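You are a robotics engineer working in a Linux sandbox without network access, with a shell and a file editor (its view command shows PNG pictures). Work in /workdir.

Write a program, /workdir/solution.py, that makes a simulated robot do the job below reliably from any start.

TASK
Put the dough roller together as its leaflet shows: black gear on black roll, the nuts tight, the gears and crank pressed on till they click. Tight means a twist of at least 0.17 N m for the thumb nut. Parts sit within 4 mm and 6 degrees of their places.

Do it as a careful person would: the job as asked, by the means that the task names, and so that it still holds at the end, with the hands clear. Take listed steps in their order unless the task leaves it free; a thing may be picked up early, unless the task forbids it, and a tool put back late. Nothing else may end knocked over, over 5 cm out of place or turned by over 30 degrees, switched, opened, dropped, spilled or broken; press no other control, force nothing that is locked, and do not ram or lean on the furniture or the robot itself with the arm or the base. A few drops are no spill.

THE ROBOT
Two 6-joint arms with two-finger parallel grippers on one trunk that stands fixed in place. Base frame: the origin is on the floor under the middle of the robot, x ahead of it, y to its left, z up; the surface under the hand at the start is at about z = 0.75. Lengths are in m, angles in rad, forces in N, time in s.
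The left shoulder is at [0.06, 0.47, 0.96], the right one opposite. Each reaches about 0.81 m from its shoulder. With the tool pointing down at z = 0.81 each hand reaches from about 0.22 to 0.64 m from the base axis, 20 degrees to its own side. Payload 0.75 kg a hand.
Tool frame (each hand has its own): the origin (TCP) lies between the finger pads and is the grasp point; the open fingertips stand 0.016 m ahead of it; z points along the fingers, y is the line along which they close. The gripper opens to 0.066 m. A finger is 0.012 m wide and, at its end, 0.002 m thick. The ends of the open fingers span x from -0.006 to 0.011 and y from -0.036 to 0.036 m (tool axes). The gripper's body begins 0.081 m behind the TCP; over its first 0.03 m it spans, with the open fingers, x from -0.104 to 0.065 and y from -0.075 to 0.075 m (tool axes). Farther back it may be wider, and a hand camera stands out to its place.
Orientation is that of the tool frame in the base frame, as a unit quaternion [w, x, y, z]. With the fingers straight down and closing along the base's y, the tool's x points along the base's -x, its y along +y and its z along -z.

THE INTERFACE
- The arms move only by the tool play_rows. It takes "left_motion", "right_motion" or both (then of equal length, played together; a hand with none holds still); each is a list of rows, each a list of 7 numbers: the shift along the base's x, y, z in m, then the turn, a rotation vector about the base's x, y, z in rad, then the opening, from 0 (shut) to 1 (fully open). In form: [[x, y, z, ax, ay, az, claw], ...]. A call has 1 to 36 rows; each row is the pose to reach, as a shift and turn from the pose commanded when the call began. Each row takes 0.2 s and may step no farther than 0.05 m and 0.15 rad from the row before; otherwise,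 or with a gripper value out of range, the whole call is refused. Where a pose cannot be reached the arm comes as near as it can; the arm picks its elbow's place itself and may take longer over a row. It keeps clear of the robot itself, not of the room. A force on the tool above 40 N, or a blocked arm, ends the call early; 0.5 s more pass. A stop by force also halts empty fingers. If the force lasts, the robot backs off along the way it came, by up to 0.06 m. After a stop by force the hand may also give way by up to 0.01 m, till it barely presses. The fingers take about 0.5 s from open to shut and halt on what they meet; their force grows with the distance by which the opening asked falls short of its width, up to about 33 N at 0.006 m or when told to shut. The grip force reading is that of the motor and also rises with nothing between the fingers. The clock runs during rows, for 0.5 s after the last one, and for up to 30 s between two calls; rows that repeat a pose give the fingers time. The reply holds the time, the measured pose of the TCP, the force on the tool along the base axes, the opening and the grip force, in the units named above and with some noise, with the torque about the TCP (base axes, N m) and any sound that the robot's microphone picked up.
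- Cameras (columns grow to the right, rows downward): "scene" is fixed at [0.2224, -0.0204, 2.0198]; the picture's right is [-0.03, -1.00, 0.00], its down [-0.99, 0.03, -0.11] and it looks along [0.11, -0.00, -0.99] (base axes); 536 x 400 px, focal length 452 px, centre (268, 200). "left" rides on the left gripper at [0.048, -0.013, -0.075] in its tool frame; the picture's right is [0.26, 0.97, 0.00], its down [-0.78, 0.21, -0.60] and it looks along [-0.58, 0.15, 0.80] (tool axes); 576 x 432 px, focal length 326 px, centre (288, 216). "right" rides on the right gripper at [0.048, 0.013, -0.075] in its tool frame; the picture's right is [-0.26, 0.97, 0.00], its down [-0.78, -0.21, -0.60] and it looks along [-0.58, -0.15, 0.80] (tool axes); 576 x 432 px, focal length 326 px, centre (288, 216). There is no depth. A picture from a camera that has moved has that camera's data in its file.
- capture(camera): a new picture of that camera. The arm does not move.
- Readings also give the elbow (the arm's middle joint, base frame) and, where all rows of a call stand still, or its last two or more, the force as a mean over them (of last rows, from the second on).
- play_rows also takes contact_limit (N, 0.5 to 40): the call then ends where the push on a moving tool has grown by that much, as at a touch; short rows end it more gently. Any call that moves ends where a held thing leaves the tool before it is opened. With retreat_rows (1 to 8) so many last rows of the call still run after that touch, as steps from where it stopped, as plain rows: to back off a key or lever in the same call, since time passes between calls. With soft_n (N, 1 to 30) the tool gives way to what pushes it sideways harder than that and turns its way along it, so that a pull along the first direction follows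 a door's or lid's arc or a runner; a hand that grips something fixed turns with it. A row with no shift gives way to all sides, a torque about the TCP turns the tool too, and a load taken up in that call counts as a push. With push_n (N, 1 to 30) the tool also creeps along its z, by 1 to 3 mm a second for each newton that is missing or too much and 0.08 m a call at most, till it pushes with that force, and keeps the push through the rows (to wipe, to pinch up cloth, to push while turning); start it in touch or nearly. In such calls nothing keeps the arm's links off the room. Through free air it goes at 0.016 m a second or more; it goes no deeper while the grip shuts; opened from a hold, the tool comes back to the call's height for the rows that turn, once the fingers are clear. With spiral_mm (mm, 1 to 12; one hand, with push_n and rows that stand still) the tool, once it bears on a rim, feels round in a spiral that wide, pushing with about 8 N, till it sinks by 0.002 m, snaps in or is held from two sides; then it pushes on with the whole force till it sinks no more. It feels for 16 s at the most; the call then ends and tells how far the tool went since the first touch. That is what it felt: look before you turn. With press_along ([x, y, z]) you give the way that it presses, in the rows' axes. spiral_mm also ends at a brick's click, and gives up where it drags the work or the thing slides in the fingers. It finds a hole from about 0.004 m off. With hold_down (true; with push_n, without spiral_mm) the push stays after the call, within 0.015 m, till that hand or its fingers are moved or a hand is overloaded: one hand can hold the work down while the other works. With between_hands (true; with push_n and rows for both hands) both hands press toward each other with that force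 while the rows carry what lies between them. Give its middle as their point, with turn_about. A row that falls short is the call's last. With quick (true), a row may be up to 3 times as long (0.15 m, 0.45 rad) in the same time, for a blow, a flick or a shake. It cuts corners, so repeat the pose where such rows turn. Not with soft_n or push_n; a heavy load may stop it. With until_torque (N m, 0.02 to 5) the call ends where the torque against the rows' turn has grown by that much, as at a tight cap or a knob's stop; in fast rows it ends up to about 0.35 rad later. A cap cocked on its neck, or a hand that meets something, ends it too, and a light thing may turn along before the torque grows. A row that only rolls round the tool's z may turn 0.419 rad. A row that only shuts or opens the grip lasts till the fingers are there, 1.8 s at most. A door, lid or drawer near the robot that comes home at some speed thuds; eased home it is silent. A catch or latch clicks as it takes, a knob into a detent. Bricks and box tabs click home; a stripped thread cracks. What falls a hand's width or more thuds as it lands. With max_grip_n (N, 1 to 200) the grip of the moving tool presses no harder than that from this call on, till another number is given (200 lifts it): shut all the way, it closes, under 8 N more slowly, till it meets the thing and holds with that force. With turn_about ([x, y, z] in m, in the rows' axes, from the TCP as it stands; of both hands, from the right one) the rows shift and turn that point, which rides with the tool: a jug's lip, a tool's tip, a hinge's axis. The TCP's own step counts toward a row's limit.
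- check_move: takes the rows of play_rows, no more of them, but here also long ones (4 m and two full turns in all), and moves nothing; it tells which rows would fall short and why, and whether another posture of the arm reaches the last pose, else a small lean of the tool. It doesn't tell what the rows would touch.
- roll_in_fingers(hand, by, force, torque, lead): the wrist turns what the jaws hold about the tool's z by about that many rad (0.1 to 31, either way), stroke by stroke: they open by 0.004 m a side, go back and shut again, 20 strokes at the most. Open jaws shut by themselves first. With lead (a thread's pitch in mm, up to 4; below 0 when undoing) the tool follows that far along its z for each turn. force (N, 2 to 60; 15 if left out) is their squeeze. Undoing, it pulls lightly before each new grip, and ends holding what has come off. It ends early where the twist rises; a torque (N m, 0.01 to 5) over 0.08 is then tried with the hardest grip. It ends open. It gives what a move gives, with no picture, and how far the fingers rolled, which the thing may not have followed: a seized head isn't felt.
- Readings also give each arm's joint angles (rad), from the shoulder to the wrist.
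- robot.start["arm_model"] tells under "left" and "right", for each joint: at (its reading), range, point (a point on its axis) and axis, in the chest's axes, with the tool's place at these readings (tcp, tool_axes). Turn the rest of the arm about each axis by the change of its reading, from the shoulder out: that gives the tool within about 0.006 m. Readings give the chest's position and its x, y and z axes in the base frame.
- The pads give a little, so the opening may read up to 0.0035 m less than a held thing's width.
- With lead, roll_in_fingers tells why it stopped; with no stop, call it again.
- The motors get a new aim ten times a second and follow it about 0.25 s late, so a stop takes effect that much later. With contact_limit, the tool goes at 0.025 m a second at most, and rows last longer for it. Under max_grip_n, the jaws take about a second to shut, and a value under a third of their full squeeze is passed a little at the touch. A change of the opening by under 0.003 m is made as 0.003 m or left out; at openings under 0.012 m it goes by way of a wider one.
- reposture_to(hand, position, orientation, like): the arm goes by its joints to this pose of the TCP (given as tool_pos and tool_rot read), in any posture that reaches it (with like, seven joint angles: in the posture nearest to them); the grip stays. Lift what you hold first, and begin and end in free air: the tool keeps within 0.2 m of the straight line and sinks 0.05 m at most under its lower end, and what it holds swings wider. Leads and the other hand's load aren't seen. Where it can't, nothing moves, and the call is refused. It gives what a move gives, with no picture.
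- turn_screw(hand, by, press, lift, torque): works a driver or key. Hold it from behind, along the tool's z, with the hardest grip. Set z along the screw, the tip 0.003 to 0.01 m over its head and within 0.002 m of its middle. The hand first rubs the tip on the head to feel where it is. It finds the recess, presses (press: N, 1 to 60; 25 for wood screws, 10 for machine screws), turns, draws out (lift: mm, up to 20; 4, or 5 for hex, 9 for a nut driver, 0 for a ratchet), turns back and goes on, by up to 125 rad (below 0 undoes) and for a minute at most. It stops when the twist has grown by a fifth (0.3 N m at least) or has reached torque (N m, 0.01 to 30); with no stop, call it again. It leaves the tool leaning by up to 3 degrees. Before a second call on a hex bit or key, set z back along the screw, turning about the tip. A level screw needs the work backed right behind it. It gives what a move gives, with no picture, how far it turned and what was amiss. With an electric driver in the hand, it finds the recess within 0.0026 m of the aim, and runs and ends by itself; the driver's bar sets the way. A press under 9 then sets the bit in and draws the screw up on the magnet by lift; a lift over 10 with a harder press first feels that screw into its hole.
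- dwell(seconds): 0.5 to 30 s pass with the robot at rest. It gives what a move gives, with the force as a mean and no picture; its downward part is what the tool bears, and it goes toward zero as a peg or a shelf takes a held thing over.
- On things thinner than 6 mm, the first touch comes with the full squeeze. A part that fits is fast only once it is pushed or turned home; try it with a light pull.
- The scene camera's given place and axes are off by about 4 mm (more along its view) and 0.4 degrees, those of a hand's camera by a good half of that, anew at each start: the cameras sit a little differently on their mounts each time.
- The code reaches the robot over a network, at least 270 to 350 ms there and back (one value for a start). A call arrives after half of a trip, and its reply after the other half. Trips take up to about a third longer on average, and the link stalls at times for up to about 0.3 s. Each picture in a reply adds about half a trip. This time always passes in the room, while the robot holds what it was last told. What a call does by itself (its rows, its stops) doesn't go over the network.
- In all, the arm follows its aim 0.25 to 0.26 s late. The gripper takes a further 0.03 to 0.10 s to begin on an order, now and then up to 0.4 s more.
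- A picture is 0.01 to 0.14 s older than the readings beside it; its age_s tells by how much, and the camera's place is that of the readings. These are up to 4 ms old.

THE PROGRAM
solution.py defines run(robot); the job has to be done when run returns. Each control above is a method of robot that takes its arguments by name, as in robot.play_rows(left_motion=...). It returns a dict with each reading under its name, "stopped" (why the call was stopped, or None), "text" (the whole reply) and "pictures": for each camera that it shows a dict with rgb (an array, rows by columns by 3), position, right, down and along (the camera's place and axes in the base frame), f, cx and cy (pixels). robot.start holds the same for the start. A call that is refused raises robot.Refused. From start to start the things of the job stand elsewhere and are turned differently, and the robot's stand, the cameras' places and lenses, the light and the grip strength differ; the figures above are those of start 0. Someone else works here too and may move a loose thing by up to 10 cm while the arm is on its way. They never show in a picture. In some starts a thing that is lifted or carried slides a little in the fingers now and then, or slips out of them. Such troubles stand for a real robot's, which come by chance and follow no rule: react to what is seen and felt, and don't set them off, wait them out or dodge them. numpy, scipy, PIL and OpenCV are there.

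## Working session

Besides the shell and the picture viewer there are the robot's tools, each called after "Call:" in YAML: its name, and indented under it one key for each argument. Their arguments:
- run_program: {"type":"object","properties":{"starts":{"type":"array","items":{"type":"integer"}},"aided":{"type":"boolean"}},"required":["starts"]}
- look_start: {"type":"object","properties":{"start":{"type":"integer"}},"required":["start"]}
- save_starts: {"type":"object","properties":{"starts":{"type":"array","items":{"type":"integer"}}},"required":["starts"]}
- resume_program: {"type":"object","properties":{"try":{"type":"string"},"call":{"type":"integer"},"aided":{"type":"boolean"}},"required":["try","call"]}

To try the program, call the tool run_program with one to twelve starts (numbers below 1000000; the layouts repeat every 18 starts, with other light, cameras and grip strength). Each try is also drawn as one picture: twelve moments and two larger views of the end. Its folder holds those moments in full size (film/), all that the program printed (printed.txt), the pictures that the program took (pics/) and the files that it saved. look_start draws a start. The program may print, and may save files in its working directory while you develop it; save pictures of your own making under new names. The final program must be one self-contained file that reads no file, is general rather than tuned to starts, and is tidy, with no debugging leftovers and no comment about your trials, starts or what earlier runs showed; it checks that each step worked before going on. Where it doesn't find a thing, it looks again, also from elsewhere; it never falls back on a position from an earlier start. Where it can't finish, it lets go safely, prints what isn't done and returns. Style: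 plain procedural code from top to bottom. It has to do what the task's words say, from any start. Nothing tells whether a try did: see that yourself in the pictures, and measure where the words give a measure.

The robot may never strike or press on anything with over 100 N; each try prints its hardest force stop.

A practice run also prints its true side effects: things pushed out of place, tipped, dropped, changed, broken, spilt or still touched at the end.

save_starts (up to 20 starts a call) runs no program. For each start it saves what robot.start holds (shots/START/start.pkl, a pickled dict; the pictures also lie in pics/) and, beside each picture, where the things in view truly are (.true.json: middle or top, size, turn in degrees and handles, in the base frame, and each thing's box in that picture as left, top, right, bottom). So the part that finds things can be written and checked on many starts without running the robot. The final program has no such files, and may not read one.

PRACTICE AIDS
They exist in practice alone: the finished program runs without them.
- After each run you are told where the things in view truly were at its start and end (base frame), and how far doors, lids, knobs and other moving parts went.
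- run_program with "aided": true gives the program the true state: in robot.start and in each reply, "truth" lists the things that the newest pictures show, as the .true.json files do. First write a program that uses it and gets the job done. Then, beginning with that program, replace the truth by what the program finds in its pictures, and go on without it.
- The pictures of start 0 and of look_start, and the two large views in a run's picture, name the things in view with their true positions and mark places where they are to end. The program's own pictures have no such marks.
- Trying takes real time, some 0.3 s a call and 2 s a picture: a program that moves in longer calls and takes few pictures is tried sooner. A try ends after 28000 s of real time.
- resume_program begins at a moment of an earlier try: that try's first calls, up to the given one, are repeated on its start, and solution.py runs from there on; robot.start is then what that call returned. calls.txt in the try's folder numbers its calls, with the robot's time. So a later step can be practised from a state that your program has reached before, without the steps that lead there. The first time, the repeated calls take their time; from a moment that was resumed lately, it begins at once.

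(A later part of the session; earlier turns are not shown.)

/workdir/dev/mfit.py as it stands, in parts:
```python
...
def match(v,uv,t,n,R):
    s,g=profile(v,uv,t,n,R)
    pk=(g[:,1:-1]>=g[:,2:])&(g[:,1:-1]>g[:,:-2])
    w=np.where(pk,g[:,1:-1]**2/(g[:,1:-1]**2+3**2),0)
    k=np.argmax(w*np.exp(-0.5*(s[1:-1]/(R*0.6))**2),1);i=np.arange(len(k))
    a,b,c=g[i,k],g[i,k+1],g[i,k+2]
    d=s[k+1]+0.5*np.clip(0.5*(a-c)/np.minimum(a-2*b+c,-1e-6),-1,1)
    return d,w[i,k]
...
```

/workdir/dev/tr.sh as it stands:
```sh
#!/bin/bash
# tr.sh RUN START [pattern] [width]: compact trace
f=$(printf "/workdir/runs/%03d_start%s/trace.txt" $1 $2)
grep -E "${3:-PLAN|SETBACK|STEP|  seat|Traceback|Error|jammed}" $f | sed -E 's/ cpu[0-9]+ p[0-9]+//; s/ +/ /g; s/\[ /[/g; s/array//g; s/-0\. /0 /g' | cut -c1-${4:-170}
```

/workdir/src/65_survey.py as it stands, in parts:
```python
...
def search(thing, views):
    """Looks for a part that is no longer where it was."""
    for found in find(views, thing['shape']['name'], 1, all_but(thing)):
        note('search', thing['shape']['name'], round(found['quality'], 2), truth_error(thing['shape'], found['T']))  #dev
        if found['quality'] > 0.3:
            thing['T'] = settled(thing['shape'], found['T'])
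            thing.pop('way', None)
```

View /workdir/runs/019_start5/film.png

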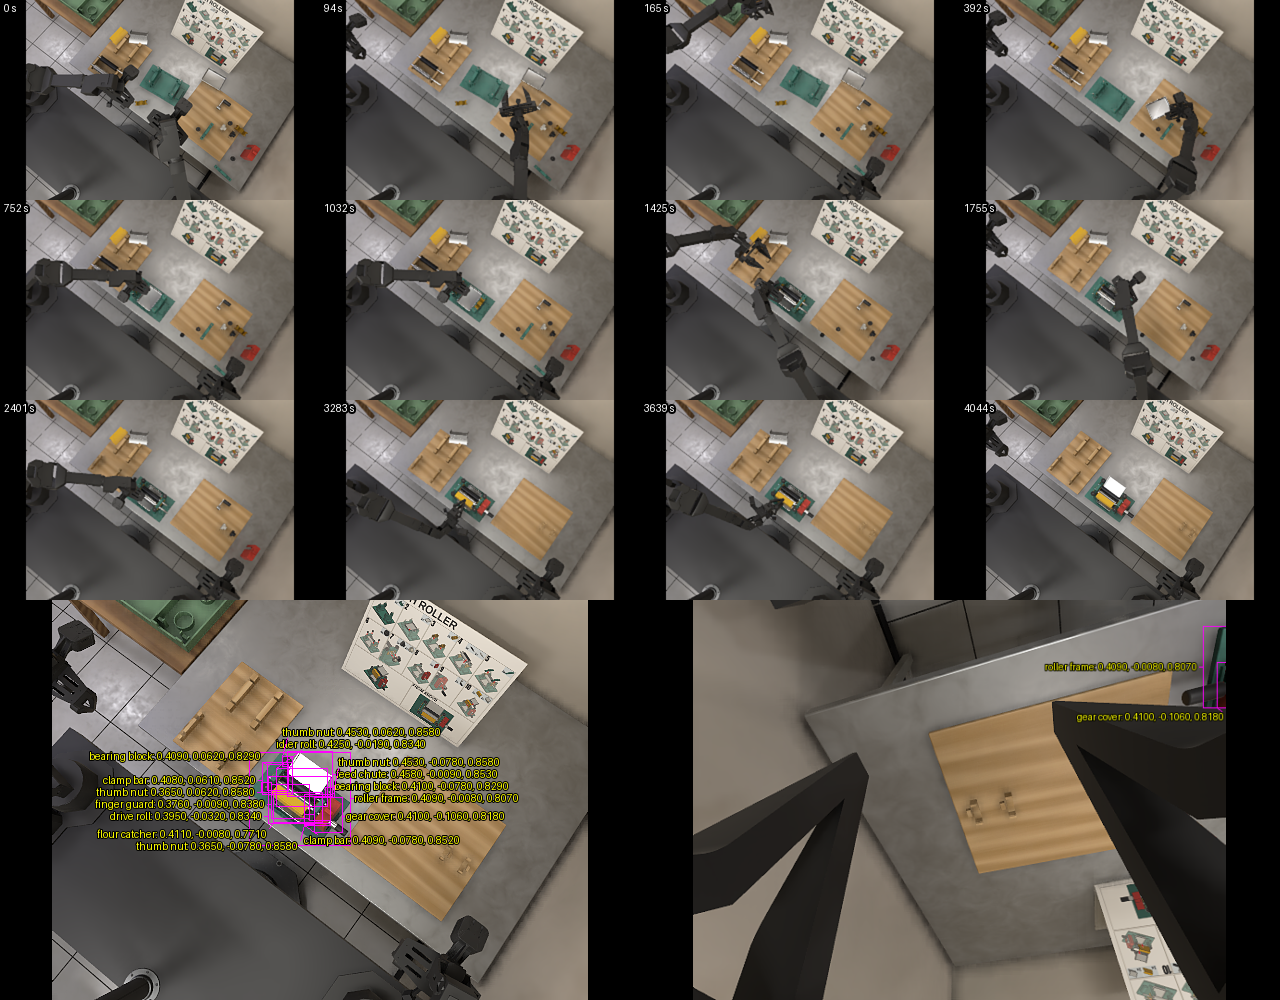

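```bash
cd /workdir && for s in 0 1 3; do echo == $s; dev/tr.sh 19 $s "PLAN|SETBACK|NOT DONE|jammed|DRAG|GIVEN" 125; done
```

```text
== 0
[167 488s] PLAN tray 1.2 right [12. 59.9 12. ] [0.22 0. -0.98] [0.22 -0.01 -0.98] [0. 0.]
[260 683s] PLAN block 0.0 left [0. 0. 18.] [0 0. -1.] [0. 0. -1.] [-70.1 0. ]
[300 769s] PLAN block -0.0 right [0. 0. 18.] [0. 0. -1.] [0. 0. -1.] [70.1 0. ]
[356 886s] PLAN idler roll 0.3 left [3. 0. 0.] [-0.11 0.01 -0.99] [0.26 -0.01 -0.97] [0. 15.5]
[392 957s] PLAN drive roll 0.7 left [3. 0. 0.] [-0.15 0.01 -0.99] [0.87 -0.02 -0.5 ] [0. -15.5]
[435 1057s] PLAN bar 0.0 right [0. 0. 15.] [0. 0. -1.] [0. 0. -1.] [70.1 0. ]
[471 1127s] PLAN bar 0.5 right [0. 0. 15.] [-0.7 0.07 -0.71] [0.71 -0.02 -0.71] [-70.1 0. ]
[518 1232s] PLAN nut 0.1 right [0. 0. 11.] [0. 0 -1.] [0. 0. -1.] [70.1 44.1]
[707 1595s] PLAN nut 0.1 right [0. 0. 11.] [0. 0 -1.] [0. 0. -1.] [70.1 -44.1]
[794 1761s] STEP nut NOT DONE
[794 1761s] PLAN nut 0.3 right [0. 0. 11.] [0.08 0.03 -1. ] [0. 0. -1.] [70.1 -44.1]
[821 1812s] PLAN nut 3.1 right [0. 0. 11.] [0. 0 -1.] [0. 0. -1.] None
== 1
[128 385s] PLAN tray 5.0 right [44.9 0. 12. ] [0.66 -0.01 -0.75] [0.22 0.69 -0.69] None
[154 445s] PLAN tray 1.2 right [-12. 59.9 12. ] [0.11 0.19 -0.98] [0.22 0. -0.98] [0. 0.]
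[154 445s] DRAG tray 4 [39.88 5.25 0. ] [0.45 0.26 -0.85] [-7.27 10.21 1.6 ]
[164 485s] PLAN tray 1.2 right [-12. 59.9 12. ] [0.13 0.17 -0.98] [0.22 0. -0.98] [0. 0.]
[207 569s] PLAN block 0.0 right [0. 0. 18.] [0 0 -1.] [0 0. -1.] [70.1 0. ]
[246 650s] PLAN block inf
[246 650s] DRAG block 10 [13.13 -99.71 0. ] [0.7 0.21 -0.68] [-7.65 -10.1 29.24]
[271 739s] PLAN block inf
[271 739s] DRAG block 11 [-26.94 -65.04 0. ] [0.78 0.11 -0.62] [11.5 -4.43 31.03]
[297 823s] PLAN block inf
[297 823s] DRAG block 13 [-26.94 -65.04 0. ] [0.76 0.22 -0.61] [9.44 -2.62 31.1 ]
[322 902s] PLAN block inf
[322 902s] DRAG block 13 [-13.13 -99.71 0. ] [0.76 0 -0.65] [-6.13 -10.1 28.4 ]
[336 950s] PLAN block inf
[336 950s] DRAG block 11 [-15.39 37.17 0. ] [0.71 -0.16 -0.68] [5.35 1.55 30.4 ]
[348 990s] PLAN block inf
[348 990s] DRAG block 9 [-18.38 139.6 0. ] [0.69 -0.01 -0.72] [7.8 21. 26.78]
[360 1044s] PLAN block inf
[360 1044s] DRAG block -34 [13.13 -99.71 0. ] [0.71 -0.16 -0.69] [8.61 -31.45 30.49]
[384 1126s] PLAN block 0.6 right [0. 0. 18.] [0.63 0.32 -0.71] [0.71 0.01 -0.71] [-70.1 0. ]
[384 1126s] DRAG block 12 [5.25 39.88 0. ] [0.52 0.2 -0.83] [-11.5 10.1 25.96]
[396 1172s] PLAN block 1.3 right [0. 0. 18.] [0.63 0.31 -0.71] [0.71 0.01 -0.71] [-70.1 0. ]
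[410 1202s] SETBACK stopped: stopped in row 7 (right hand): the arm was blocked; the commanded pose is now the measured one
[418 1218s] GIVEN UP block
== 3
[233 609s] PLAN tray 1.2 right [12. 59.9 12. ] [0.19 0.08 -0.98] [0.22 0. -0.98] [0. 0.]
[264 676s] jammed 3.5
[282 714s] STEP tray NOT DONE
[282 714s] PLAN tray inf
[282 714s] SETBACK no way to take hold of the tray
[289 755s] PLAN tray 1.5 left [-12. 59.9 12. ] [0.22 0.01 -0.98] [0.22 0.01 -0.98] [0. 0.]
[303 783s] SETBACK no free way
[303 783s] RECOVERY SETBACK no free way
[303 783s] RECOVERY SETBACK no free way
[303 783s] RECOVERY SETBACK no free way
[303 783s] RECOVERY SETBACK no free way
[303 783s] RECOVERY SETBACK no free way
[303 783s] GIVEN UP tray
```

```bash
cd /workdir && for s in 4 6 8; do echo == $s; dev/tr.sh 19 $s "PLAN|SETBACK|NOT DONE|jammed|DRAG|GIVEN" 110 | sed -E 's/\[[-0-9. ]+\] \[[-0-9. ]+\] (\[[-0-9. ]+\]|None)$/\1/'; done
```

```text
== 4
[123 374s] PLAN tray 1.2 right [12. 59.9 12. ] [0. 0.]
[161 459s] PLAN block 0.0 right [0. 0. 18.] [70.1 0. ]
[205 553s] jammed 18.7
[212 566s] jammed 16.9
[339 790s] PLAN block inf
[339 790s] DRAG block 35 [10.8 -10.1 30.71]
[362 866s] PLAN block inf
[362 866s] DRAG block 33 [-11.5 10.1 29.71]
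[387 951s] PLAN block inf
[387 951s] DRAG block 33 [10.8 10.1 29.79]
[411 1036s] PLAN block inf
[411 1036s] DRAG block 32 [11.5 -27.85 29.31]
[423 1087s] PLAN block 5.1 right [2. 0. 22.] None
[449 1144s] PLAN block 0.5 right [0. 0. 18.] [-70.1 0. ]
[496 1244s] PLAN idler roll 0.3 left [3. 0. 0.] [0. 15.5]
[535 1322s] PLAN drive roll 0.7 left [3. 0. 0.] [0. -15.5]
[584 1428s] PLAN bar 0.0 right [0. 0. 15.] [70.1 0. ]
[641 1553s] PLAN bar 0.7 right [0. 0. 16.] [-70.1 0. ]
[678 1635s] PLAN nut 0.2 right [0. 0. 11.] [70.1 44.1]
[756 1799s] PLAN nut 0.2 right [0. 0. 11.] [70.1 -44.1]
[846 2000s] PLAN nut 3.2 right [0. 0. 11.] None
== 6
[132 408s] PLAN tray 1.3 right [12. 59.9 12. ] [0. 0.]
[176 510s] PLAN block 0.0 right [0. 0. 18.] [70.1 0. ]
[230 609s] PLAN block 0.5 right [0. 0. 18.] [-70.1 0. ]
[268 690s] PLAN idler roll 0.3 left [3. 0. 0.] [0. 15.5]
[308 769s] PLAN drive roll 0.7 left [3. 0. 0.] [0. -15.5]
[349 865s] PLAN bar 0.0 right [0. 0. 15.] [70.1 0. ]
[378 925s] PLAN bar inf
[403 989s] PLAN bar 0.7 right [0. 0. 16.] [-70.1 0. ]
[444 1091s] PLAN nut 0.1 right [0. 0. 11.] [70.1 44.1]
[545 1302s] PLAN nut 0.1 right [0. 0. 11.] [70.1 -44.1]
[681 1556s] STEP nut NOT DONE
[681 1556s] PLAN nut 0.3 right [0. 0. 11.] [70.1 -44.1]
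[708 1627s] PLAN nut 11.7 right [0. 0. 11.] None
[738 1725s] PLAN nut 11.6 right [0. 0. 11.] None
[760 1791s] PLAN nut 11.6 right [0. 0. 11.] None
[782 1864s] PLAN nut 11.6 right [0. 0. 11.] None
[802 1925s] PLAN nut 7.3 left [0. 0. 11.] None
[824 1999s] PLAN nut 3.6 left [0. 0. 11.] None
[847 2060s] PLAN nut 0.1 left [0. 0. 11.] [-70.1 44.1]
[961 2286s] PLAN nut 6.4 right [0. 0. 11.] None
[982 2344s] PLAN nut 0.1 left [0. 0. 11.] [-70.1 -44.1]
[1105 2573s] STEP nut NOT DONE
[1105 2573s] PLAN nut 0.3 left [0. 0. 11.] [-70.1 -44.1]
[1137 2638s] PLAN black gear 1.0 right [19.5 0. 0. ] [87. 15.5]
[1183 2731s] PLAN white gear 0.5 right [19.5 0. 0. ] [87. -15.5]
[1244 2851s] PLAN cover 0.0 right [1. 0. 106.] [98.6 0. ]
[1330 3020s] jammed 8.7
[1338 3035s] jammed 6.1
[1361 3077s] PLAN crank 2.4 right [22. 0. -52.] [117. -15.5]
[1370 3097s] SETBACK stopped: stopped in row 8 (right hand): the held thing left the tool; the commanded pose 
[1370 3097s] RECOVERY SETBACK the crank has slipped out of the fingers
[1378 3111s] PLAN crank 2.4 right [22. 0. -52.] [117. -15.5]
[1410 3171s] STEP crank NOT DONE
[1500 3437s] PLAN crank 1.9 right [15.5 0. 0. ] [117. -15.5]
[1514 3463s] SETBACK the fingers missed the crank
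== 8
[152 426s] PLAN tray 1.2 right [12. 59.9 12. ] [0. 0.]
[192 511s] STEP tray NOT DONE
[192 511s] PLAN tray 1.6 right [12. 59.9 12. ] [0. 0.]
[267 648s] STEP tray NOT DONE
[267 648s] PLAN tray 1.2 left [-12. 59.9 12. ] [0. 0.]
[299 720s] PLAN block -0.0 right [0. 0. 18.] [70.1 0. ]
[350 834s] PLAN block inf
[350 834s] DRAG block 6 [-11.5 18.42 27.77]
[377 914s] PLAN block inf
[377 914s] DRAG block -2 [2.64 27.83 30.4 ]
[402 988s] PLAN block inf
[402 988s] DRAG block -12 [-11.5 21. 29.07]
[428 1064s] PLAN block inf
[428 1064s] DRAG block 23 [2.64 10.1 28.79]
[438 1101s] PLAN block inf
[438 1101s] DRAG block 19 [11.5 -8.03 29.53]
[448 1150s] PLAN block 5.4 right [2. 0. 22.] None
[473 1202s] PLAN block 0.5 right [0. 0. 18.] [-70.1 0. ]
[511 1278s] PLAN idler roll 0.3 left [3. 0. 0.] [0. 15.5]
[545 1347s] PLAN drive roll 0.7 left [3. 0. 0.] [0. -15.5]
[583 1434s] PLAN bar 0.0 right [0. 0. 15.] [70.1 0. ]
[616 1498s] PLAN bar inf
[616 1498s] SETBACK no way to take hold of the bar
[620 1509s] PLAN bar 5.4 right [3. 0. 18.] None
[641 1559s] PLAN bar 1.2 right [3. 0. 18.] [-70.1 0. ]
[695 1666s] PLAN nut 0.1 right [0. 0. 11.] [70.1 -44.1]
[772 1821s] PLAN nut 0.2 right [0. 0. 11.] [70.1 44.1]
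[853 1990s] PLAN nut 3.2 right [0. 0. 11.] None
```

```bash
cd /workdir && dev/tr.sh 19 2 "PLAN|SETBACK|STEP|jammed|DRAG|GIVEN" 110 | sed -E 's/\[[-0-9. ]+\] \[[-0-9. ]+\] (\[[-0-9. ]+\]|None)$/\1/' | grep -v "STEP.* done" | cut -c1-90; cat src/50_finding.py | sed -n '95,235p'
```

```text
[152 435s] PLAN tray 1.3 right [12. 59.9 12. ] [0. 0.]
[188 514s] STEP tray NOT DONE
[188 514s] PLAN tray 1.4 right [12. 59.9 12. ] [0. 0.]
[215 568s] PLAN block -0.0 right [0. 0. 18.] [70.1 0. ]
[252 639s] PLAN block 0.6 right [0. 0. 18.] [-70.1 0. ]
[301 740s] PLAN idler roll 0.3 left [3. 0. 0.] [0. 15.5]
[332 803s] PLAN drive roll 0.7 left [3. 0. 0.] [0. -15.5]
[368 884s] PLAN bar 0.0 right [0. 0. 15.] [70.1 0. ]
[400 939s] SETBACK the frame is not where it was
[427 1006s] PLAN bar 0.0 right [0. 0. 15.] [70.1 0. ]
[495 1138s] PLAN bar 0.6 right [0. 0. 15.] [-70.1 0. ]
[537 1232s] PLAN nut 0.1 right [0. 0. 11.] [70.1 -44.1]
[611 1386s] PLAN nut 0.1 right [0. 0. 11.] [70.1 44.1]
[680 1534s] SETBACK the nut has slipped out of the fingers
[687 1553s] PLAN nut 0.3 right [0. 0. 11.] [70.1 44.1]
[933 1959s] SETBACK the nut does not go in
[944 1989s] PLAN nut 0.3 right [0. 0. 11.] [70.1 44.1]
[1057 2180s] SETBACK stopped: stopped in row 4 (right hand): the held thing left the tool;
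[1057 2180s] RECOVERY SETBACK the nut has slipped out of the fingers
[1065 2203s] PLAN nut 4.2 right [0. 0. 11.] None
[1089 2271s] PLAN nut 1.1 right [0. 0. 11.] [70.1 44.1]
[1374 2756s] SETBACK the nut does not go in
[1386 2794s] PLAN nut 1.1 right [0. 0. 11.] [70.1 44.1]
[1675 3274s] SETBACK the nut does not go in
[1687 3311s] PLAN nut 1.1 right [0. 0. 11.] [70.1 44.1]
[1880 3632s] SETBACK the nut does not go in
[1891 3665s] PLAN nut 1.1 right [0. 0. 11.] [70.1 44.1]
[2058 3948s] SETBACK the nut does not go in
[2070 3985s] PLAN nut 1.1 right [0. 0. 11.] [70.1 44.1]
[2272 4335s] SETBACK the nut does not go in
[2275 4341s] RECOVERY SETBACK stopped: stopped in row 4 (right hand): the held thing left 
[2279 4353s] RECOVERY SETBACK the nut has slipped out of the fingers
[2388 4678s] SETBACK the nut is not to be found
[2481 4979s] PLAN nut 4.4 right [0. 0. 11.] None
[2510 5061s] PLAN nut 1.3 right [0. 0. 11.] [70.1 44.1]
[2693 5377s] SETBACK the nut does not go in
[2704 5406s] PLAN nut 1.3 right [0. 0. 11.] [70.1 44.1]
[2737 5464s] SETBACK the frame is not where it was
[2763 5541s] PLAN nut 1.3 right [0. 0. 11.] [70.1 44.1]
[2881 5743s] SETBACK the nut does not go in
[2893 5774s] PLAN nut 1.3 right [0. 0. 11.] [70.1 44.1]
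[3020 5993s] SETBACK the nut does not go in
[3029 6013s] GIVEN UP nut
[3033 6021s] PLAN black gear 1.1 right [19.5 0. 0. ] [87. 15.5]
[3077 6108s] PLAN white gear 1.3 right [19.5 0. 0. ] [87. -15.5]
[3089 6132s] SETBACK the fingers missed the white gear
[3095 6144s] PLAN white gear 1.4 right [19.5 0. 0. ] [87. -15.5]
[3141 6239s] PLAN cover 0.0 right [1. 0. 106.] [98.6 0. ]
[3215 6395s] jammed 4.1
[3229 6419s] jammed 9.4
[3241 6441s] jammed 10.3
[3242 6443s] SETBACK the cover jams
[3261 6481s] PLAN cover 0.0 right [1. 0. 106.] [98.6 0. ]
[3321 6592s] jammed 7.2
[3333 6613s] jammed 6.3
        for k, solid in enumerate(thing['shape']['solids']):
            corners = apply(thing['T'], solid)
            if thing['shape']['tint'] != 'wood':
                paint_over(view, free, corners.reshape(-1, 3), 3)
            elif colour in ('steel', 'white'):
                for side in range(4):
                    paint_over(view, free, (corners if k else corners[:, [side - 1, side]]).reshape(-1, 3), 3)
    return share, free


def clues(views, shape, count, known, margin=0.006):
    """The spots on the table that look most like this kind of thing."""
    total, weight = 0, 0.02
    for view in views:
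        share, free = unexplained(view, shape['tint'], known)
        uv, depth = project(view, MAP)
        rays = view['T'][:3, 3] - MAP
        sharpness = (pixels(free, uv) > 200) * (depth > 0.02) * np.minimum(MM * view['f'] / norm(rays), 1) * unit(rays)[..., 2] ** 4
        total, weight = total + sharpness * pixels(share, uv), weight + sharpness
    evidence = (total / weight * on_table(MAP, margin)).astype(np.float32)
    evidence = cv2.GaussianBlur(evidence, (0, 0), min(0.45 * shape['radius'], 0.05) / CELL)
    spots = []
    for _ in range(count):
        peak = np.unravel_index(evidence.argmax(), evidence.shape)
        if evidence[peak] > 0.04:
            spots.append(MAP[peak].astype(float))
            evidence[norm(MAP - MAP[peak]) < 0.9 * shape['radius'] + 0.005] = 0
    return spots


def on_table(points, margin):
    x, y = points[..., 0] - TABLE['near'], points[..., 1] - TABLE['right']
    return (x > margin) & (x < TABLE['depth'] - margin) & (y > margin) & (y < TABLE['length'] - margin)


def best_views(views, spot, radius, count):
    """The views that show a spot best, each from another side than the ones before it."""
    around = spot + radius * np.c_[circle(0.8, sides=8), np.full(8, 0.2)]
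    rays = [view['T'][:3, 3] - spot for view in views]
    merits = np.array([unblocked(view, around, things_named('frame', 'leaflet', 'cover')).mean() ** 2 * view['f'] / norm(ray) * unit(ray)[2]
                       for view, ray in zip(views, rays)])
    chosen = []
    while len(chosen) < count and merits.max() > 20:
        k = merits.argmax()
        chosen.append(views[k])
        merits *= np.clip(norm(unit(rays) - unit(rays[k])) / 0.4, 0.3, 1)
        merits[k] = 0
    return chosen


def judge(views, shape, found, others):
    """Adds to a fit how well edges and colour bear it out."""
    shares = found['counts'] / max(found['counts'].sum(), 1)
    inside, beside = shares @ [colour_fit(view, shape, seen, others) for view, seen in zip(views, found['seen'])]
    colour = 0.4 + 0.6 * inside - 0.1 * beside if shape['tint'] == 'steel' else inside - 0.5 * beside
    found['quality'] = (shares @ found['edges']) * (0.5 + 0.5 * colour) * min(1, found['counts'].sum() / 30)
    return found


def rack_places(name):
    """Where on the boards this kind of thing is kept."""
    places = {'drive roll': [('rack board', (-26.3, -125.6, 29), 0)], 'idler roll': [('rack board', (-26.3, -63.6, 29), 0)],
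              'white gear': [('gear board', (69, -5, 25), 0)], 'black gear': [('gear board', (129, -5, 25), 0)]}
    slots = [('rack board', (0, y, 8), yaw) for y in (35.2, 120.2) for yaw in (0, np.pi)] * (name in ('guard', 'chute'))
    return [things_named(board)[0]['T'] @ pose(np.array(place) * MM, turn(yaw * EZ)) for board, place, yaw in places.get(name, slots)]


def examine(views, shape, spot, reach, others, guesses=()):
    """The pose near a spot in which this kind of thing fits the views best. Likely poses may be given to be tried as well."""
    views = best_views(views, spot, shape['radius'], 4)
    if not views:
        return dict(quality=0)
    if 'turned' not in shape:
        shape['turned'] = resting_turns(shape)
    floor = floor_under(spot[None])[0]
    guesses = list(guesses) + [T for T in rack_places(shape['name']) if norm((apply(T, shape['middle']) - spot)[:2]) < 0.05]
    for view, count in zip(views, (4, 3)):
        eye = view['T'][:3, 3]
        for _, T in scan(view, shape, resting_poses(shape, shape['turned'], eye, spot, floor), reach, count):
            guesses.append(resting_poses(shape, T[None, :3, :3], eye, apply(T, shape['middle']), floor)[0])

    def refined(T, views, reaches):
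        found = judge(views, shape, fit(views, shape, T, belief([0.01] * 3 + [0.25] * 3), reaches, others, 1.5), others)
        corners = apply(found['T'], shape['corners'])
        height = (corners[:, 2] - floor_under(corners)).min()
        skin = apply(found['T'], shape['skin'][::5])
        shared = [np.mean(depth_outside(other['shape'], apply(inv(other['T']), skin)) < 0.001) for other in others
                  if 'board' not in other['shape']['name'] and other['shape']['name'] != 'frame' and norm(middle_of(other) - spot) < 0.1]
        found['quality'] *= np.interp(height, (-0.012, -0.005, 0.012, 0.04), (0.6, 1, 1, 0.7)) * np.interp(max(shared, default=0), (0.15, 0.4), (1, 0.4))
        return found
    fits = sorted([refined(T, views[:3], (9, 6, 4, 3)) for T in guesses], key=lambda found: -found['quality'])
    return dict(max([refined(found['T'], views, (5, 4, 3, 2)) for found in fits[:2]], key=lambda found: found['quality']), views=views)


def find(views, name, wanted=1, others=THINGS):
    """The best places for so many things of a kind."""
    shape, fits = KINDS[name], []
    racked = [apply(T, shape['middle']) for T in rack_places(name)[::2]]
    spots = clues(views, shape, wanted + 3, others)
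    for spot in racked + spots if len(racked) == 1 else spots[:1] + racked + spots[1:]:
        if sum(found['quality'] > SURE for found in fits) >= wanted:
            break
        reach = 0.008 + 0.4 * shape['radius']
        found = examine(views, shape, spot, reach, others)
        if 0.25 < found['quality'] < SURE:
            found = max(found, examine(views, shape, apply(found['T'], shape['middle']), reach, others), key=lambda f: f['quality'])
        twins = [f for f in fits if found['quality'] > 0 and norm(apply(f['T'], shape['middle']) - apply(found['T'], shape['middle'])) < 0.015]
        if found['quality'] > max([f['quality'] for f in twins], default=0):
            fits = [f for f in fits if all(f is not twin for twin in twins)] + [found]
    return sorted(fits, key=lambda found: -found['quality'])[:wanted]


def find_table(views):
    """The table's near edge and its right end, where the wall is: the lines across which the pictures change most."""
    def line_score(points, across):
        total, count = 0, 1
        for view in views:
            a, b = (pixels(view['image'], project(view, points + s * across)[0]).astype(np.float32) for s in (-1, 1))
            seen = in_sight(view, points - across) & in_sight(view, points + across) & (norm(points - view['T'][:3, 3]) < (0.7 if view['arm'] else 3))
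            total, count = total + np.sum(seen * edge_strength(norm(a - b) / 5), 1), count + seen.sum(1)
        return total / (count + 20)
    xs, ys = np.arange(0.2, 0.42, MM), np.arange(-0.8, -0.55, MM)
    near = line_score(np.stack(np.broadcast_arrays(xs[:, None], np.linspace(-0.58, 0.4, 100), TABLE_Z), -1), 0.002 * EX)
    TABLE['near'] = xs[cv2.blur(near, (1, 3)).argmax()]
    ends = np.stack(np.broadcast_arrays(TABLE['near'] + np.linspace(0.02, 0.7, 70), ys[:, None], TABLE_Z), -1)
    right = line_score(ends, 0.002 * EY) + line_score(ends + TABLE['length'] * EY, 0.002 * EY)
    TABLE['right'] = ys[cv2.blur(right, (1, 3)).argmax()]


def find_landmark(scene, name, spot, reach, yaws):
    """Finds a big thing that stands flat on the table, near a spot of the scene picture."""
    shape = KINDS[name]
    guesses = lying_at(spot, np.radians(np.arange(-90 - yaws, -89 + yaws, shape['yaw_step'])))
    fits = []
    for _, T in scan(scene, shape, guesses, reach, 3):
        T = resting_poses(shape, T[None, :3, :3], scene['T'][:3, 3], apply(T, shape['middle']), TABLE_Z)[0]
        T = lying_at(T[:3, 3], np.arctan2(T[1, 0], T[0, 0]))
        fits.append(judge([scene], shape, fit([scene], shape, T, belief(LYING_FLAT), (7, 5, 3, 2), doubt=3), ()))
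    found = max(fits, key=lambda f: f['quality'])
    THINGS.append(dict(shape=shape, T=found['T'], state='fixed', quality=found['quality']))
    return THINGS[-1]
```

```bash
cd /workdir && cat dev/sn.py | head -40; cat dev/w2.py; awk -F'[][ ]' '$2>=611 && $2<=790' runs/019_start2/trace.txt | sed -E 's/ cpu[0-9]+ p[0-9]+//; s/ +/ /g; s/\[ /[/g; s/array//g; s/-0\. /0 /g' | grep -v line_up | cut -c1-190 | head -70
```

```text
# sn.py RUN START [tag-substring|call range a-b] [zoom] : shows snaps with overlay, cropped round the overlay
import sys,glob,pickle,numpy as np,cv2
sys.path.insert(0,'/workdir/dev');from lg import grid
def stream(run,start):
    f=open(glob.glob(f'/workdir/runs/{int(run):03d}_start{start}/log.pkl')[0],'rb');L=[]
    while True:
        try:L.append(pickle.load(f))
        except Exception:return L
if __name__=='__main__':
    L=stream(*sys.argv[1:3]);sel=sys.argv[3].split(',');W=int(sys.argv[4]) if len(sys.argv)>4 else 380;ims=[];lab=[]
    def ok(l):
        r=[s for s in sel if s[0].isdigit()];t=[s for s in sel if not s[0].isdigit()]
        return (not r or any(int(s.split('-')[0])<=l['call']<=int(s.split('-')[-1]) for s in r)) and (not t or any(s in l['tag'] for s in t))
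    for l in L:
        if l['cam']=='snap' and ok(l):
            im=cv2.imdecode(l['jpg'],1);uv=l['uv']
            if len(uv):c=(uv.min(0)+uv.max(0))/2;s=np.clip(np.ptp(uv,axis=0).max()*1.3,130,576)
            else:c=np.array([288,216]);s=576
            k=W/s;o=c-np.array([s,s*.8])/2
            im=cv2.warpAffine(im,np.array([[k,0,-o[0]*k],[0,k,-o[1]*k]]),(W,int(W*.8)),flags=cv2.INTER_CUBIC)
            for p in (uv-o)*k:cv2.circle(im,tuple(int(x) for x in np.round(p*16)),11,(255,0,255),-1,cv2.LINE_AA,4)
            ims.append(im);lab.append(f"{l['call']} {l['tag']}")
    print(len(ims));grid(ims[:16],cols=max(1,1540//W),labels=lab)
# w2.py RUN START a b names.. : truth at captures
import sys;sys.path.insert(0,'/workdir/dev');from sn import *
np.set_printoptions(precision=1,suppress=True)
last=None
for l in stream(*sys.argv[1:3]):
    if 'pic' in l and int(sys.argv[3])<=l['call']<=int(sys.argv[4]):
        o=[(t['name'][:8],(np.array(t['centre'])*1000).round(1).tolist(),t.get('tilt'),t.get('turn')) for t in l['truth'] or [] if any(n in t['name'] for n in sys.argv[5:])]
        if o!=last and o: print(l['call'],l['where'][-3:-1],*o)
        last=o or last
[611 1386s] inspect nut 0.66 at [516. -440. 766.] up [-0.03 0.07 1. ] err [2. -2. 0.] tilt 0
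[611 1386s] PLAN nut 0.1 right [0. 0. 11.] [0. 0 -1.] [0. 0. -1.] [70.1 44.1]
[613 1391s] sight 0.71 148 [-0.27 0.23 0.31]
[615 1393s] sight 0.7 167 [-0.18 0.03 0.16]
[618 1399s] at grasp [-0.55 0.12 0.24] 
[619 1401s] grip 23.8 of 24.0
[621 1404s] held 0.61 0.66 [125] 1 [1.43 -0.01 0.27 0 0.02 0 ] [1.74 0.13 1.15 -1.31 4.51 0 ] 23.8
[623 1410s] held 0.67 0.66 [126] 1 [-0.03 -0.01 0.1 -0.01 -0.01 0. ] [0.02 -0.09 -1.08 1.15 -3.49 -0.01] 23.8
[623 1410s] frame 0.7 0.44 [210] [0.19 -0.43 -0.21 -0.07 -0.04 -0.04]
[630 1421s] held 0.67 0.66 [126] 1 [-0.04 -0.02 0.13 -0.01 -0.01 0. ] [0.04 -0.04 -1.18 1.02 -3.73 0.01] 23.8
[630 1421s] frame 0.43 0.42 [180] [-2.53 -2.32 -0.34 -0.16 0.16 0.17]
[636 1432s] entry [0. 0. 0.] -0.2 [0.84 0.12 -0.22]
[637 1434s] slide 3 2.6
[639 1437s] stroke 1.7 False [72.54 43.94 126.58] F [-4.9, -5.7, 1.6] T [-0.06, 0.08, 0.02] w 0.0245 g 17.1
[644 1449s] stroke 6.5 False [71.4 43.62 124.63] F [-0.6, -1.9, -1.5] T [0.07, -0.04, 0.07] w 0.0238 g 16.3
[650 1462s] stroke 11.3 False [71.38 43.56 123.33] F [4.5, 3.3, 0.2] T [-0.01, 0.03, 0.03] w 0.0225 g 14.8
[654 1471s] stroke 16.1 False [72.4 44.07 123.36] F [0.7, -1.1, 0.7] T [0.06, -0.04, 0.03] w 0.0223 g 16.1
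[659 1482s] stroke 20.8 False [71.68 43.85 123.44] F [0.0, -0.9, 0.2] T [0.07, -0.09, 0.01] w 0.0225 g 12.1
[663 1492s] stroke 25.6 False [72.19 44.17 122.45] F [-0.5, -1.7, -1.1] T [0.15, -0.15, 0.04] w 0.0225 g 15.0
[667 1501s] stroke 30.4 False [71.57 43.66 121.36] F [2.1, 1.4, -2.6] T [0.07, -0.01, 0.02] w 0.0225 g 16.2
[672 1512s] stroke 35.2 False [72.19 44.04 121.45] F [3.4, 0.7, 0.4] T [-0.1, -0.1, 0.05] w 0.0225 g 15.6
[680 1534s] SETBACK the nut has slipped out of the fingers
[687 1553s] inspect nut 0.65 at [468. -375. 766.] up [-0.05 -0.08 1. ] err [2. -3. 0.] tilt 0
[687 1553s] PLAN nut 0.3 right [0. 0. 11.] [0.06 -0.07 -1. ] [0. 0. -1.] [70.1 44.1]
[689 1557s] sight 0.62 145 [-0.56 0.6 -1.5 ]
[691 1559s] sight 0.67 165 [-1.02 0.52 -1.64]
[696 1569s] at grasp [0.04 0.89 -0.13] 
[697 1571s] grip 24.3 of 24.0
[699 1574s] held 0.63 0.67 [130] 1 [0.63 -0.19 0.51 -0.05 0.04 0 ] [1.01 0.11 -1.21 -0.22 -3.32 0 ] 24.3
[701 1579s] held 0.56 0.58 [130] 5 [0.74 -0.17 0.38 -0.02 0.03 0 ] [0.91 0.01 -0.96 0.2 -3.15 0. ] 24.3
[701 1579s] frame 0.31 0.56 [173] [-0.95 -5.02 -0.16 0.02 0. -3.18]
[708 1590s] held 0.48 0.54 [128] 5 [1.82 -0.03 -0.12 0 0.01 0 ] [-0.5 0.43 -0.04 -1.68 -6.38 -0.01] 24.1
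[708 1590s] frame 0.7 0.71 [165] [0.14 -0.02 -0.13 0.03 -0.04 -0.1 ]
[718 1606s] held 0.54 0.51 [133] 1 [0.24 -0.05 -0.55 0. 0.01 0 ] [2.99 0.06 -1.83 -0.01 5.54 -0.17] 24.3
[718 1606s] frame 0.73 0.73 [163] [-0.13 -0.04 -0.73 -0.05 -0.07 0.01]
[722 1614s] entry [0. 0. 0.] 6.7 [1.43 0.92 6.74]
[724 1616s] held 0.5 0.43 [141] 1 [0.12 -0.3 -2.13 0.05 -0.01 0.01] [2.41 -0.26 -4.07 0.57 3.76 -0.05] 24.3
[724 1616s] frame 0.0 0.0 [0] [0. 0. 0. 0. 0. 0.]
[724 1616s] second look 0.0 [0] [0] [0. 0. 0. 0. 0. 0.] at [442. -68. 883.] up [0. 0.01 1. ] err [2. -3. -1.] tilt 0
[725 1616s] held 0.5 0.41 [141] 1 [0.09 -0.29 -2.09 0.04 -0.02 0.01] [2.7 -0.5 -3.41 0.84 6.96 -0.11] 24.3
[725 1616s] frame 0.73 0.73 [167] [-0.18 0.03 -0.57 -0.03 -0.07 -0.01]
[731 1626s] held 0.53 0.57 [142] 1 [0.21 -0.28 -2. 0.04 0.03 0. ] [1.93 -0.29 -4.24 0.87 2.22 0.04] 24.3
[731 1626s] frame 0.71 0.41 [159] [-0.19 0 -0.54 -0.07 -0.08 0.04]
[732 1630s] entry [0. 0. 0.] 5.6 [1.46 1.28 5.55]
[734 1631s] held 0.46 0.55 [147] 5 [-0.29 -0.47 -3.33 0.07 -0.09 0.01] [3.68 -0.64 -5.73 1.01 10.26 -0.19] 24.3
[734 1631s] frame 0.71 0.72 [174] [2.7 1.61 0.26 0.15 -0.16 -1.01]
[740 1641s] held 0.43 0.49 [136] 5 [0.44 0.11 -0.72 0.04 -0.03 0 ] [-0.14 0.07 -2.31 1.15 -6.08 0 ] 24.3
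[740 1641s] frame 0.73 0.72 [145] [0.89 -0.07 -0.18 -0.03 -0.08 -0.16]
[748 1654s] held 0.56 0.41 [133] 1 [-1.04 0.22 -0.1 0.02 0.05 0. ] [1.72 0.15 -0.91 0.33 5.79 0.06] 24.1
[748 1654s] frame 0.69 0.69 [173] [0.64 -0.17 -0.2 -0.05 -0.09 -0.08]
[754 1665s] entry [0. 0. 0.] 10.3 [0.26 0.11 10.34]
[756 1667s] held 0.54 0.37 [131] 1 [-1.17 0.25 -0.16 0.03 0.07 0. ] [1.72 0.27 -1.03 0.04 6.07 0.05] 24.1
[756 1667s] frame 0.71 0.71 [176] [0.47 -0.15 -0.49 -0.06 -0.08 -0.1 ]
[766 1683s] held 0.53 0.42 [131] 1 [-1.11 0.24 -0.24 0.02 0.04 0. ] [1.26 0.4 -0.26 -0.62 5.58 0.02] 24.1
[766 1683s] frame 0.72 0.72 [171] [0.54 -0.11 -0.49 -0.06 -0.09 -0.1 ]
[775 1699s] entry [1.28 1.28 0. ] 10.6 [0.75 0.5 10.63]
[777 1701s] held 0.53 0.38 [131] 1 [-1.13 0.25 -0.32 0.05 0.08 0. ] [1.58 0.08 -1.22 0.63 5.62 0.07] 24.1
[777 1701s] frame 0.71 0.71 [175] [0.77 -0.04 -0.22 -0.02 -0.09 -0.08]
[787 1720s] entry [-1.28 1.28 0. ] 10.7 [0.83 -1.23 10.72]
[789 1721s] held 0.53 0.37 [130] 1 [-1.17 0.27 -0.28 0.04 0.07 0. ] [1.77 0.13 -1.25 0.65 6.19 0.08] 24.1
[789 1721s] frame 0.71 0.7 [174] [0.68 -0.07 -0.47 -0.03 -0.1 -0.07]
```

```bash
cd /workdir && cat > dev/tw.sh <<'E'
#!/bin/bash
# tw.sh RUN START a b [exclude regex] [width]: trace window
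f=$(printf "/workdir/runs/%03d_start%s/trace.txt" $1 $2)
awk -F'[][ ]' -v a=$3 -v b=$4 '$2>=a && $2<=b' $f | sed -E 's/ [0-9]+s cpu[0-9]+ p[0-9]+//; s/ +/ /g; s/\[ /[/g; s/array//g; s/-0\. /0 /g; s/([0-9]\.[0-9])[0-9]+( |\])/\1\2/g' | grep -vE "${5:-line_up}" | cut -c1-${6:-150}
E
chmod +x dev/tw.sh; awk -F'[][ ]' '$2>=672 && $2<=682' runs/019_start2/trace.txt | cut -c1-260; python3 dev/w2.py 19 2 600 700 "thumb" | cut -c1-330 | tail -4; for s in 0 6; do echo == $s; grep -E "twist|STEP nut|  seat|stroke" runs/019_start$s/trace.txt | grep -B9 "NOT DONE" | sed -E 's/ cpu[0-9]+ p[0-9]+//; s/ +/ /g' | cut -c1-170; done
```

```text
[672 1512s cpu110 p153]   stroke 35.2 False [ 72.19  44.04 121.45] F [3.4, 0.7, 0.4] T [-0.1, -0.1, 0.05] w 0.0225 g 15.6
[680 1534s cpu110 p153] SETBACK the nut has slipped out of the fingers
623 ['hover', 'seat_seen'] ('thumb nu', [466.0, -372.0, 766.0], 0, None) ('thumb nu', [354.0, -58.0, 858.0], 0, None) ('thumb nu', [663.0, -441.0, 758.0], 0, None) ('thumb nu', [441.0, -62.0, 885.0], 4, None)
630 ['hover', 'seat_seen'] ('thumb nu', [466.0, -372.0, 766.0], 0, None) ('thumb nu', [354.0, -58.0, 858.0], 0, None) ('thumb nu', [663.0, -441.0, 758.0], 0, None) ('thumb nu', [442.0, -62.0, 876.0], 4, None)
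685 ['close_views', 'visit'] ('thumb nu', [466.0, -372.0, 766.0], 0, None) ('thumb nu', [350.0, -62.0, 858.0], 0, None) ('thumb nu', [663.0, -441.0, 758.0], 0, None) ('thumb nu', [438.0, -68.0, 859.0], 0, None)
699 ['work_on', 'pick'] ('thumb nu', [465.0, -372.0, 808.0], 0, None) ('thumb nu', [350.0, -62.0, 858.0], 0, None) ('thumb nu', [663.0, -441.0, 758.0], 0, None) ('thumb nu', [438.0, -68.0, 859.0], 0, None)
== 0
[775 1735s] twist 0.15 -1.588
[776 1736s] twist 0.21 -1.531
[777 1737s] twist 0.25 -1.503
[778 1738s] twist 0.26 -1.477
[779 1739s] twist 0.13 -1.435
[780 1740s] twist 0.08 -1.375
[785 1748s] stroke 38.7 True [ 70.18 -43.28 121.82] F [-1.3, -1.0, 0.3] T [0.1, -0.03, -0.23] w 0.0228 g 12.6
[788 1751s] twist 0.32 -2.606
[794 1761s] seat 0.43 0.57 [161 119] [-0.35 1.22 -0.41 4.55 1.96 -0. ] truth (array([-0.9, -1.2, -0.5]), 0, None)
[794 1761s] STEP nut NOT DONE
== 6
[663 1529s] twist 0.07 2.211
[664 1530s] twist 0.04 2.272
[665 1532s] twist 0.07 2.332
[666 1533s] twist 0.08 2.388
[670 1540s] stroke 38.4 True [ 71.22 -42.43 121.82] F [4.5, 4.1, -0.5] T [-0.03, 0.04, -0.11] w 0.0229 g 14.9
[673 1544s] twist 0.26 -1.967
[674 1545s] twist 0.27 -1.936
[675 1546s] twist 0.33 -1.906
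[681 1556s] seat 0.42 0.52 [136 158] [ 0.79 0.56 -0.1 2.09 -3.78 0. ] truth (array([-0.4, 0.2, -0.5]), 0, None)
[681 1556s] STEP nut NOT DONE
--
[1087 2547s] twist 0.15 0.864
[1088 2548s] twist 0.21 0.805
[1089 2549s] twist 0.19 0.778
[1090 2550s] twist 0.02 0.735
[1091 2551s] twist 0.07 0.682
[1095 2557s] stroke 41.0 True [-72.05 -41.39 122.79] F [-2.2, 1.1, 0.6] T [-0.04, -0.06, -0.22] w 0.0229 g 13.2
[1098 2561s] twist 0.26 2.599
[1099 2562s] twist 0.36 2.571
[1105 2573s] seat 0.4 0.45 [149 129] [ 1.35 0.44 0.24 1.23 -5.46 -0. ] truth (array([ 1.2, -0.6, -0.5]), 0, None)
[1105 2573s] STEP nut NOT DONE
```

```bash
cd /workdir && sed -n '666,684p' runs/019_start2/calls.txt | cut -c1-250; ls runs/019_start2 runs/019_start2/film | tr '\n' ' '; du -sh runs
```

```text
666 1497.9 s play_rows
667 1501.2 s play_rows
668 1502.4 s play_rows
669 1505.6 s play_rows
670 1507.3 s play_rows
671 1509.1 s play_rows
672 1512.4 s play_rows
673 1513.4 s play_rows
674 1516.7 s play_rows
675 1519.8 s play_rows
676 1522.8 s play_rows
677 1525.8 s play_rows
678 1528.9 s play_rows
679 1532.0 s play_rows
680 1534.1 s play_rows
681 1535.3 s play_rows
682 1536.8 s play_rows
683 1539.5 s play_rows
684 1548.1 s play_rows
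runs/019_start2: calls.txt film film.png log.pkl pics printed.txt solution.py trace.txt  runs/019_start2/film: 00_0s.png 01_102s.png 02_356s.png 03_686s.png 04_1130s.png 05_1720s.png 06_2359s.png 07_3565s.png 08_4165s.png 09_4868s.png 10_5774s.png 11_6647s.png 2.4G	runs
```

```bash
cd /workdir && cat > dev/en.py <<'E'
# en.py RUN starts.. : entry attempts per step
import sys,re
for s in sys.argv[2:]:
    out=[];cur=None
    for l in open(f'/workdir/runs/{int(sys.argv[1]):03d}_start{s}/trace.txt'):
        t=l.split('] ',1)[-1].strip();c=l[1:].split(' ')[0]
        if t.startswith('PLAN'): cur=[c+' '+re.match(r'PLAN ([a-z ]+)',t).group(1).replace(' inf','').strip()[:7]];out.append(cur)
        elif cur is None: continue
        elif t.startswith('entry'): cur.append(str(round(float(re.search(r'\] (-?[\d.]+)',t).group(1)))))
        elif t.startswith('second look'): cur.append('L'+t.split()[2])
        elif t.startswith('jammed'): cur.append('J'+t.split()[1])
        elif t.startswith('SETBACK'): cur.append('S!')
        elif 'NOT DONE' in t: cur.append('ND')
    print(s,'; '.join(' '.join(o[:14]) for o in out if len(o)>2), '| clean', sum(len(o)==2 for o in out))
E
python3 dev/en.py 19 0 1 3 4 5 6 8; python3 dev/en.py 19 2 | cut -c1-300;  python3 dev/en.py 19 2 | tail -c 300; grep -h "second look" runs/019_start[034568]/trace.txt | sed -E 's/ [0-9]+s cpu[0-9]+ p[0-9]+//; s/ +/ /g; s/\[ /[/g; s/up \[[^]]*\]//; s/([0-9]\.[0-9])[0-9]+( |\])/\1\2/g' | cut -c1-150
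```

```text
0 167 tray 5 L0.33 5 6 5 4 0; 300 block 6 L0.66 -1; 471 bar 6 L0.69 1; 518 nut 3 L0.47 4 5 7 6 6 5 5 6 8 7 6; 707 nut -1 ND | clean 4
1  | clean 3
3 233 tray -1 J3.5 1 ND | clean 2
4 161 block 4 L0.0 0 J18.7 0 J16.9 5 L0.0 6 6 5 6 6; 535 drive r 5 L0.66 -2; 584 bar 8 L0.7 -2; 756 nut 8 L0.0 1 | clean 5
5 146 tray 2 ND; 211 block 6 L0.61 4 6 6 6 5 6 7 7 4 3 5; 431 block 7 L0.0 7 6 7 0; 627 bar 5 L0.7 5 5 5 5 5 2; 1056 nut 4 L0.0 0; 1256 cover -1 4 L0.7 5 4 5 4 4 6 -1 J4.0 6 L0.8; 1502 guard 3 J20.6 3 L0.61 3 4 4 4 4 3 4 4 4; 1697 guard 2 J5.1 3 L0.58 0 | clean 15
6 176 block 7 L0.0 -2; 444 nut 5 L0.0 0; 545 nut 6 L0.0 6 5 6 6 5 0 ND; 847 nut 8 L0.0 2; 982 nut 2 ND; 1244 cover 0 4 L0.72 4 4 5 4 2 J8.7 0 J6.1 0; 1378 crank 2 ND | clean 10
8 152 tray 2 ND; 192 tray 6 L0.75 -2 ND; 641 bar 5 L0.71 5 -1 | clean 9
2 152 tray 2 ND; 427 bar 7 L0.65 6 6 0; 611 nut 0 S!; 687 nut 7 L0.0 6 10 11 11 11 10 10 11 12 11 11; 944 nut 4 L0.0 11 6 3 5 S!; 1089 nut 9 L0.0 7 9 8 9 8 8 7 7 7 11 12; 1386 nut 9 L0.0 14 12 11 11 12 10 11 11 11 12 12; 1687 nut 9 L0.0 6 7 6 9 10 8 9 9 9 10 11; 1891 nut 8 L0.0 8 9 9 10 9 10 8 9 9 1
 8 9 9 10 9 10 8 9 9 10 11; 2070 nut 6 L0.0 3 6 7 6 6 7 9 8 8 8 8; 2510 nut 8 L0.0 7 7 8 7 5 10 10 9 9 9 9; 2704 nut 10 L0.0 S!; 2763 nut 4 L0.0 5 5 5 5 4 4 4 5 5 5 5; 2893 nut 7 L0.0 4 5 5 5 5 5 4 6 8 5 5; 3141 cover -1 5 L0.62 6 5 -1 J4.1 3 J9.4 3 J10.3 S!; 3261 cover 1 1 J7.2 1 J6.3 1 | clean 11
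[201] second look 0.3 [423 465 134] [0.3 0.3 0.4] [0.8 0.1 1.8 1.1 -2.2 0.1] at [406. 7. 856.]  err [-2. 3. -5.] tilt 8
[333] second look 0.6 [209 404] [0.8 0.7] [-0.2 -0.3 -0.8 -0.0 -0.1 0.0] at [401. -62. 857.]  err [-3. 1. 1.] tilt 1
[497] second look 0.6 [234 203 282] [0.7 0.7 0.7] [-0.1 -0.0 -0.6 0.3 0.8 0.0] at [404. 78. 880.]  err [-6. 1. -0.] tilt 1
[544] second look 0.4 [134] [0.5] [0.1 0.0 0.2 -0.6 -0.3 -0. ] at [445. -65. 873.]  err [-4. -0. -2.] tilt 7
[199] second look 0.0 [0] [0] [0. 0. 0. 0. 0. 0.] at [396. -70. 853.]  err [-1. 1. 2.] tilt 13
[234] second look 0.0 [0] [0] [0. 0. 0. 0. 0. 0.] at [396. -70. 858.]  err [1. 1. 7.] tilt 14
[564] second look 0.6 [179 240 150] [0.7 0.7 0.6] [1.5 0.4 -0.7 0.0 -0.1 -0.6 ] at [385. -31. 856.]  err [2. -1. 0.] tilt 89
[622] second look 0.7 [246 213 0] [0.7 0.7 0. ] [1.1 -2.2 -2.6 -1.7 -2.8 -0.5] at [394. -71. 880.]  err [1. 0. -0.] tilt 1
[780] second look 0.0 [0] [0] [0. 0. 0. 0. 0. 0.] at [353. -69. 879.]  err [4. 1. 2.] tilt 4
[242] second look 0.6 [195 0] [0.7 0. ] [-1.9 2.1 -1.5 -0.0 -0.3 -0.3] at [405. 60. 858.]  err [-5. 2. -2.] tilt 0
[454] second look 0.0 [0] [0] [0. 0. 0. 0. 0. 0.] at [402. 59. 859.]  err [-8. -0. -0.] tilt 0
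[662] second look 0.7 [222 216 0] [0.7 0.7 0. ] [2.5 -1.7 -0.7 -0.2 -2.1 0.3] at [403. 63. 881.]  err [-7. 0. 0.] tilt 1
[1076] second look 0.0 [0] [0] [0. 0. 0. 0. 0. 0.] at [358. 61. 874.]  err [-8. -0. -2.] tilt 4
[1306] second look 0.7 [225 224 0] [0.7 0.6 0. ] [-1.3 -3.5 1.8 -1.9 1.3 0.1] at [403. -104. 839.]  err [-5. -0. -1.] tilt 3
[1407] second look 0.8 [219 185 0] [0.8 0.8 0. ] [1.6 -1.8 -0.7 -1.2 -0.3 0.0] at [406. -104. 838.]  err [-5. 1. -1.] tilt 1
[1565] second look 0.6 [199 101 0] [0.8 0.8 0. ] [-4.1 0.6 0.1 0.1 0.3 -0.0] at [369. -7. 870.]  err [-5. 3. 0.] tilt 1
[1747] second look 0.5 [101 205 0] [0.9 0.7 0. ] [-0.5 -0.3 0.4 -0.1 -0.2 -0.0] at [367. -5. 869.]  err [-6. 3. 0.] tilt 1
[201] second look 0.0 [0] [0] [0. 0. 0. 0. 0. 0.] at [404. -59. 861.]  err [-2. 0. 0.] tilt 0
[469] second look 0.0 [0] [0] [0. 0. 0. 0. 0. 0.] at [447. -63. 877.]  err [-0. -0. 2.] tilt 6
[567] second look 0.0 [0] [0] [0. 0. 0. 0. 0. 0.] at [358. -60. 875.]  err [-2. 1. 1.] tilt 4
[879] second look 0.0 [0] [0] [0. 0. 0. 0. 0. 0.] at [444. 72. 880.]  err [-4. -2. -2.] tilt 5
[1294] second look 0.7 [242 256 0] [0.7 0.7 0. ] [-0.9 9.6 0.3 4.2 0.7 0.0] at [399. -89. 838.]  err [-3. -1. -2.] tilt 2
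[240] second look 0.7 [343 390 0] [0.6 0.8 0. ] [3.9 -4.9 0.8 1.3 -6.0 -1.2] at [409. 11. 784.]  err [3. -8. -0.] tilt 5
[670] second look 0.7 [324 335 0] [0.7 0.7 0. ] [-0.9 -1.3 -0.3 -0.2 0.7 -0.2] at [407. 80. 878.]  err [4. -6. 0.] tilt 1
```

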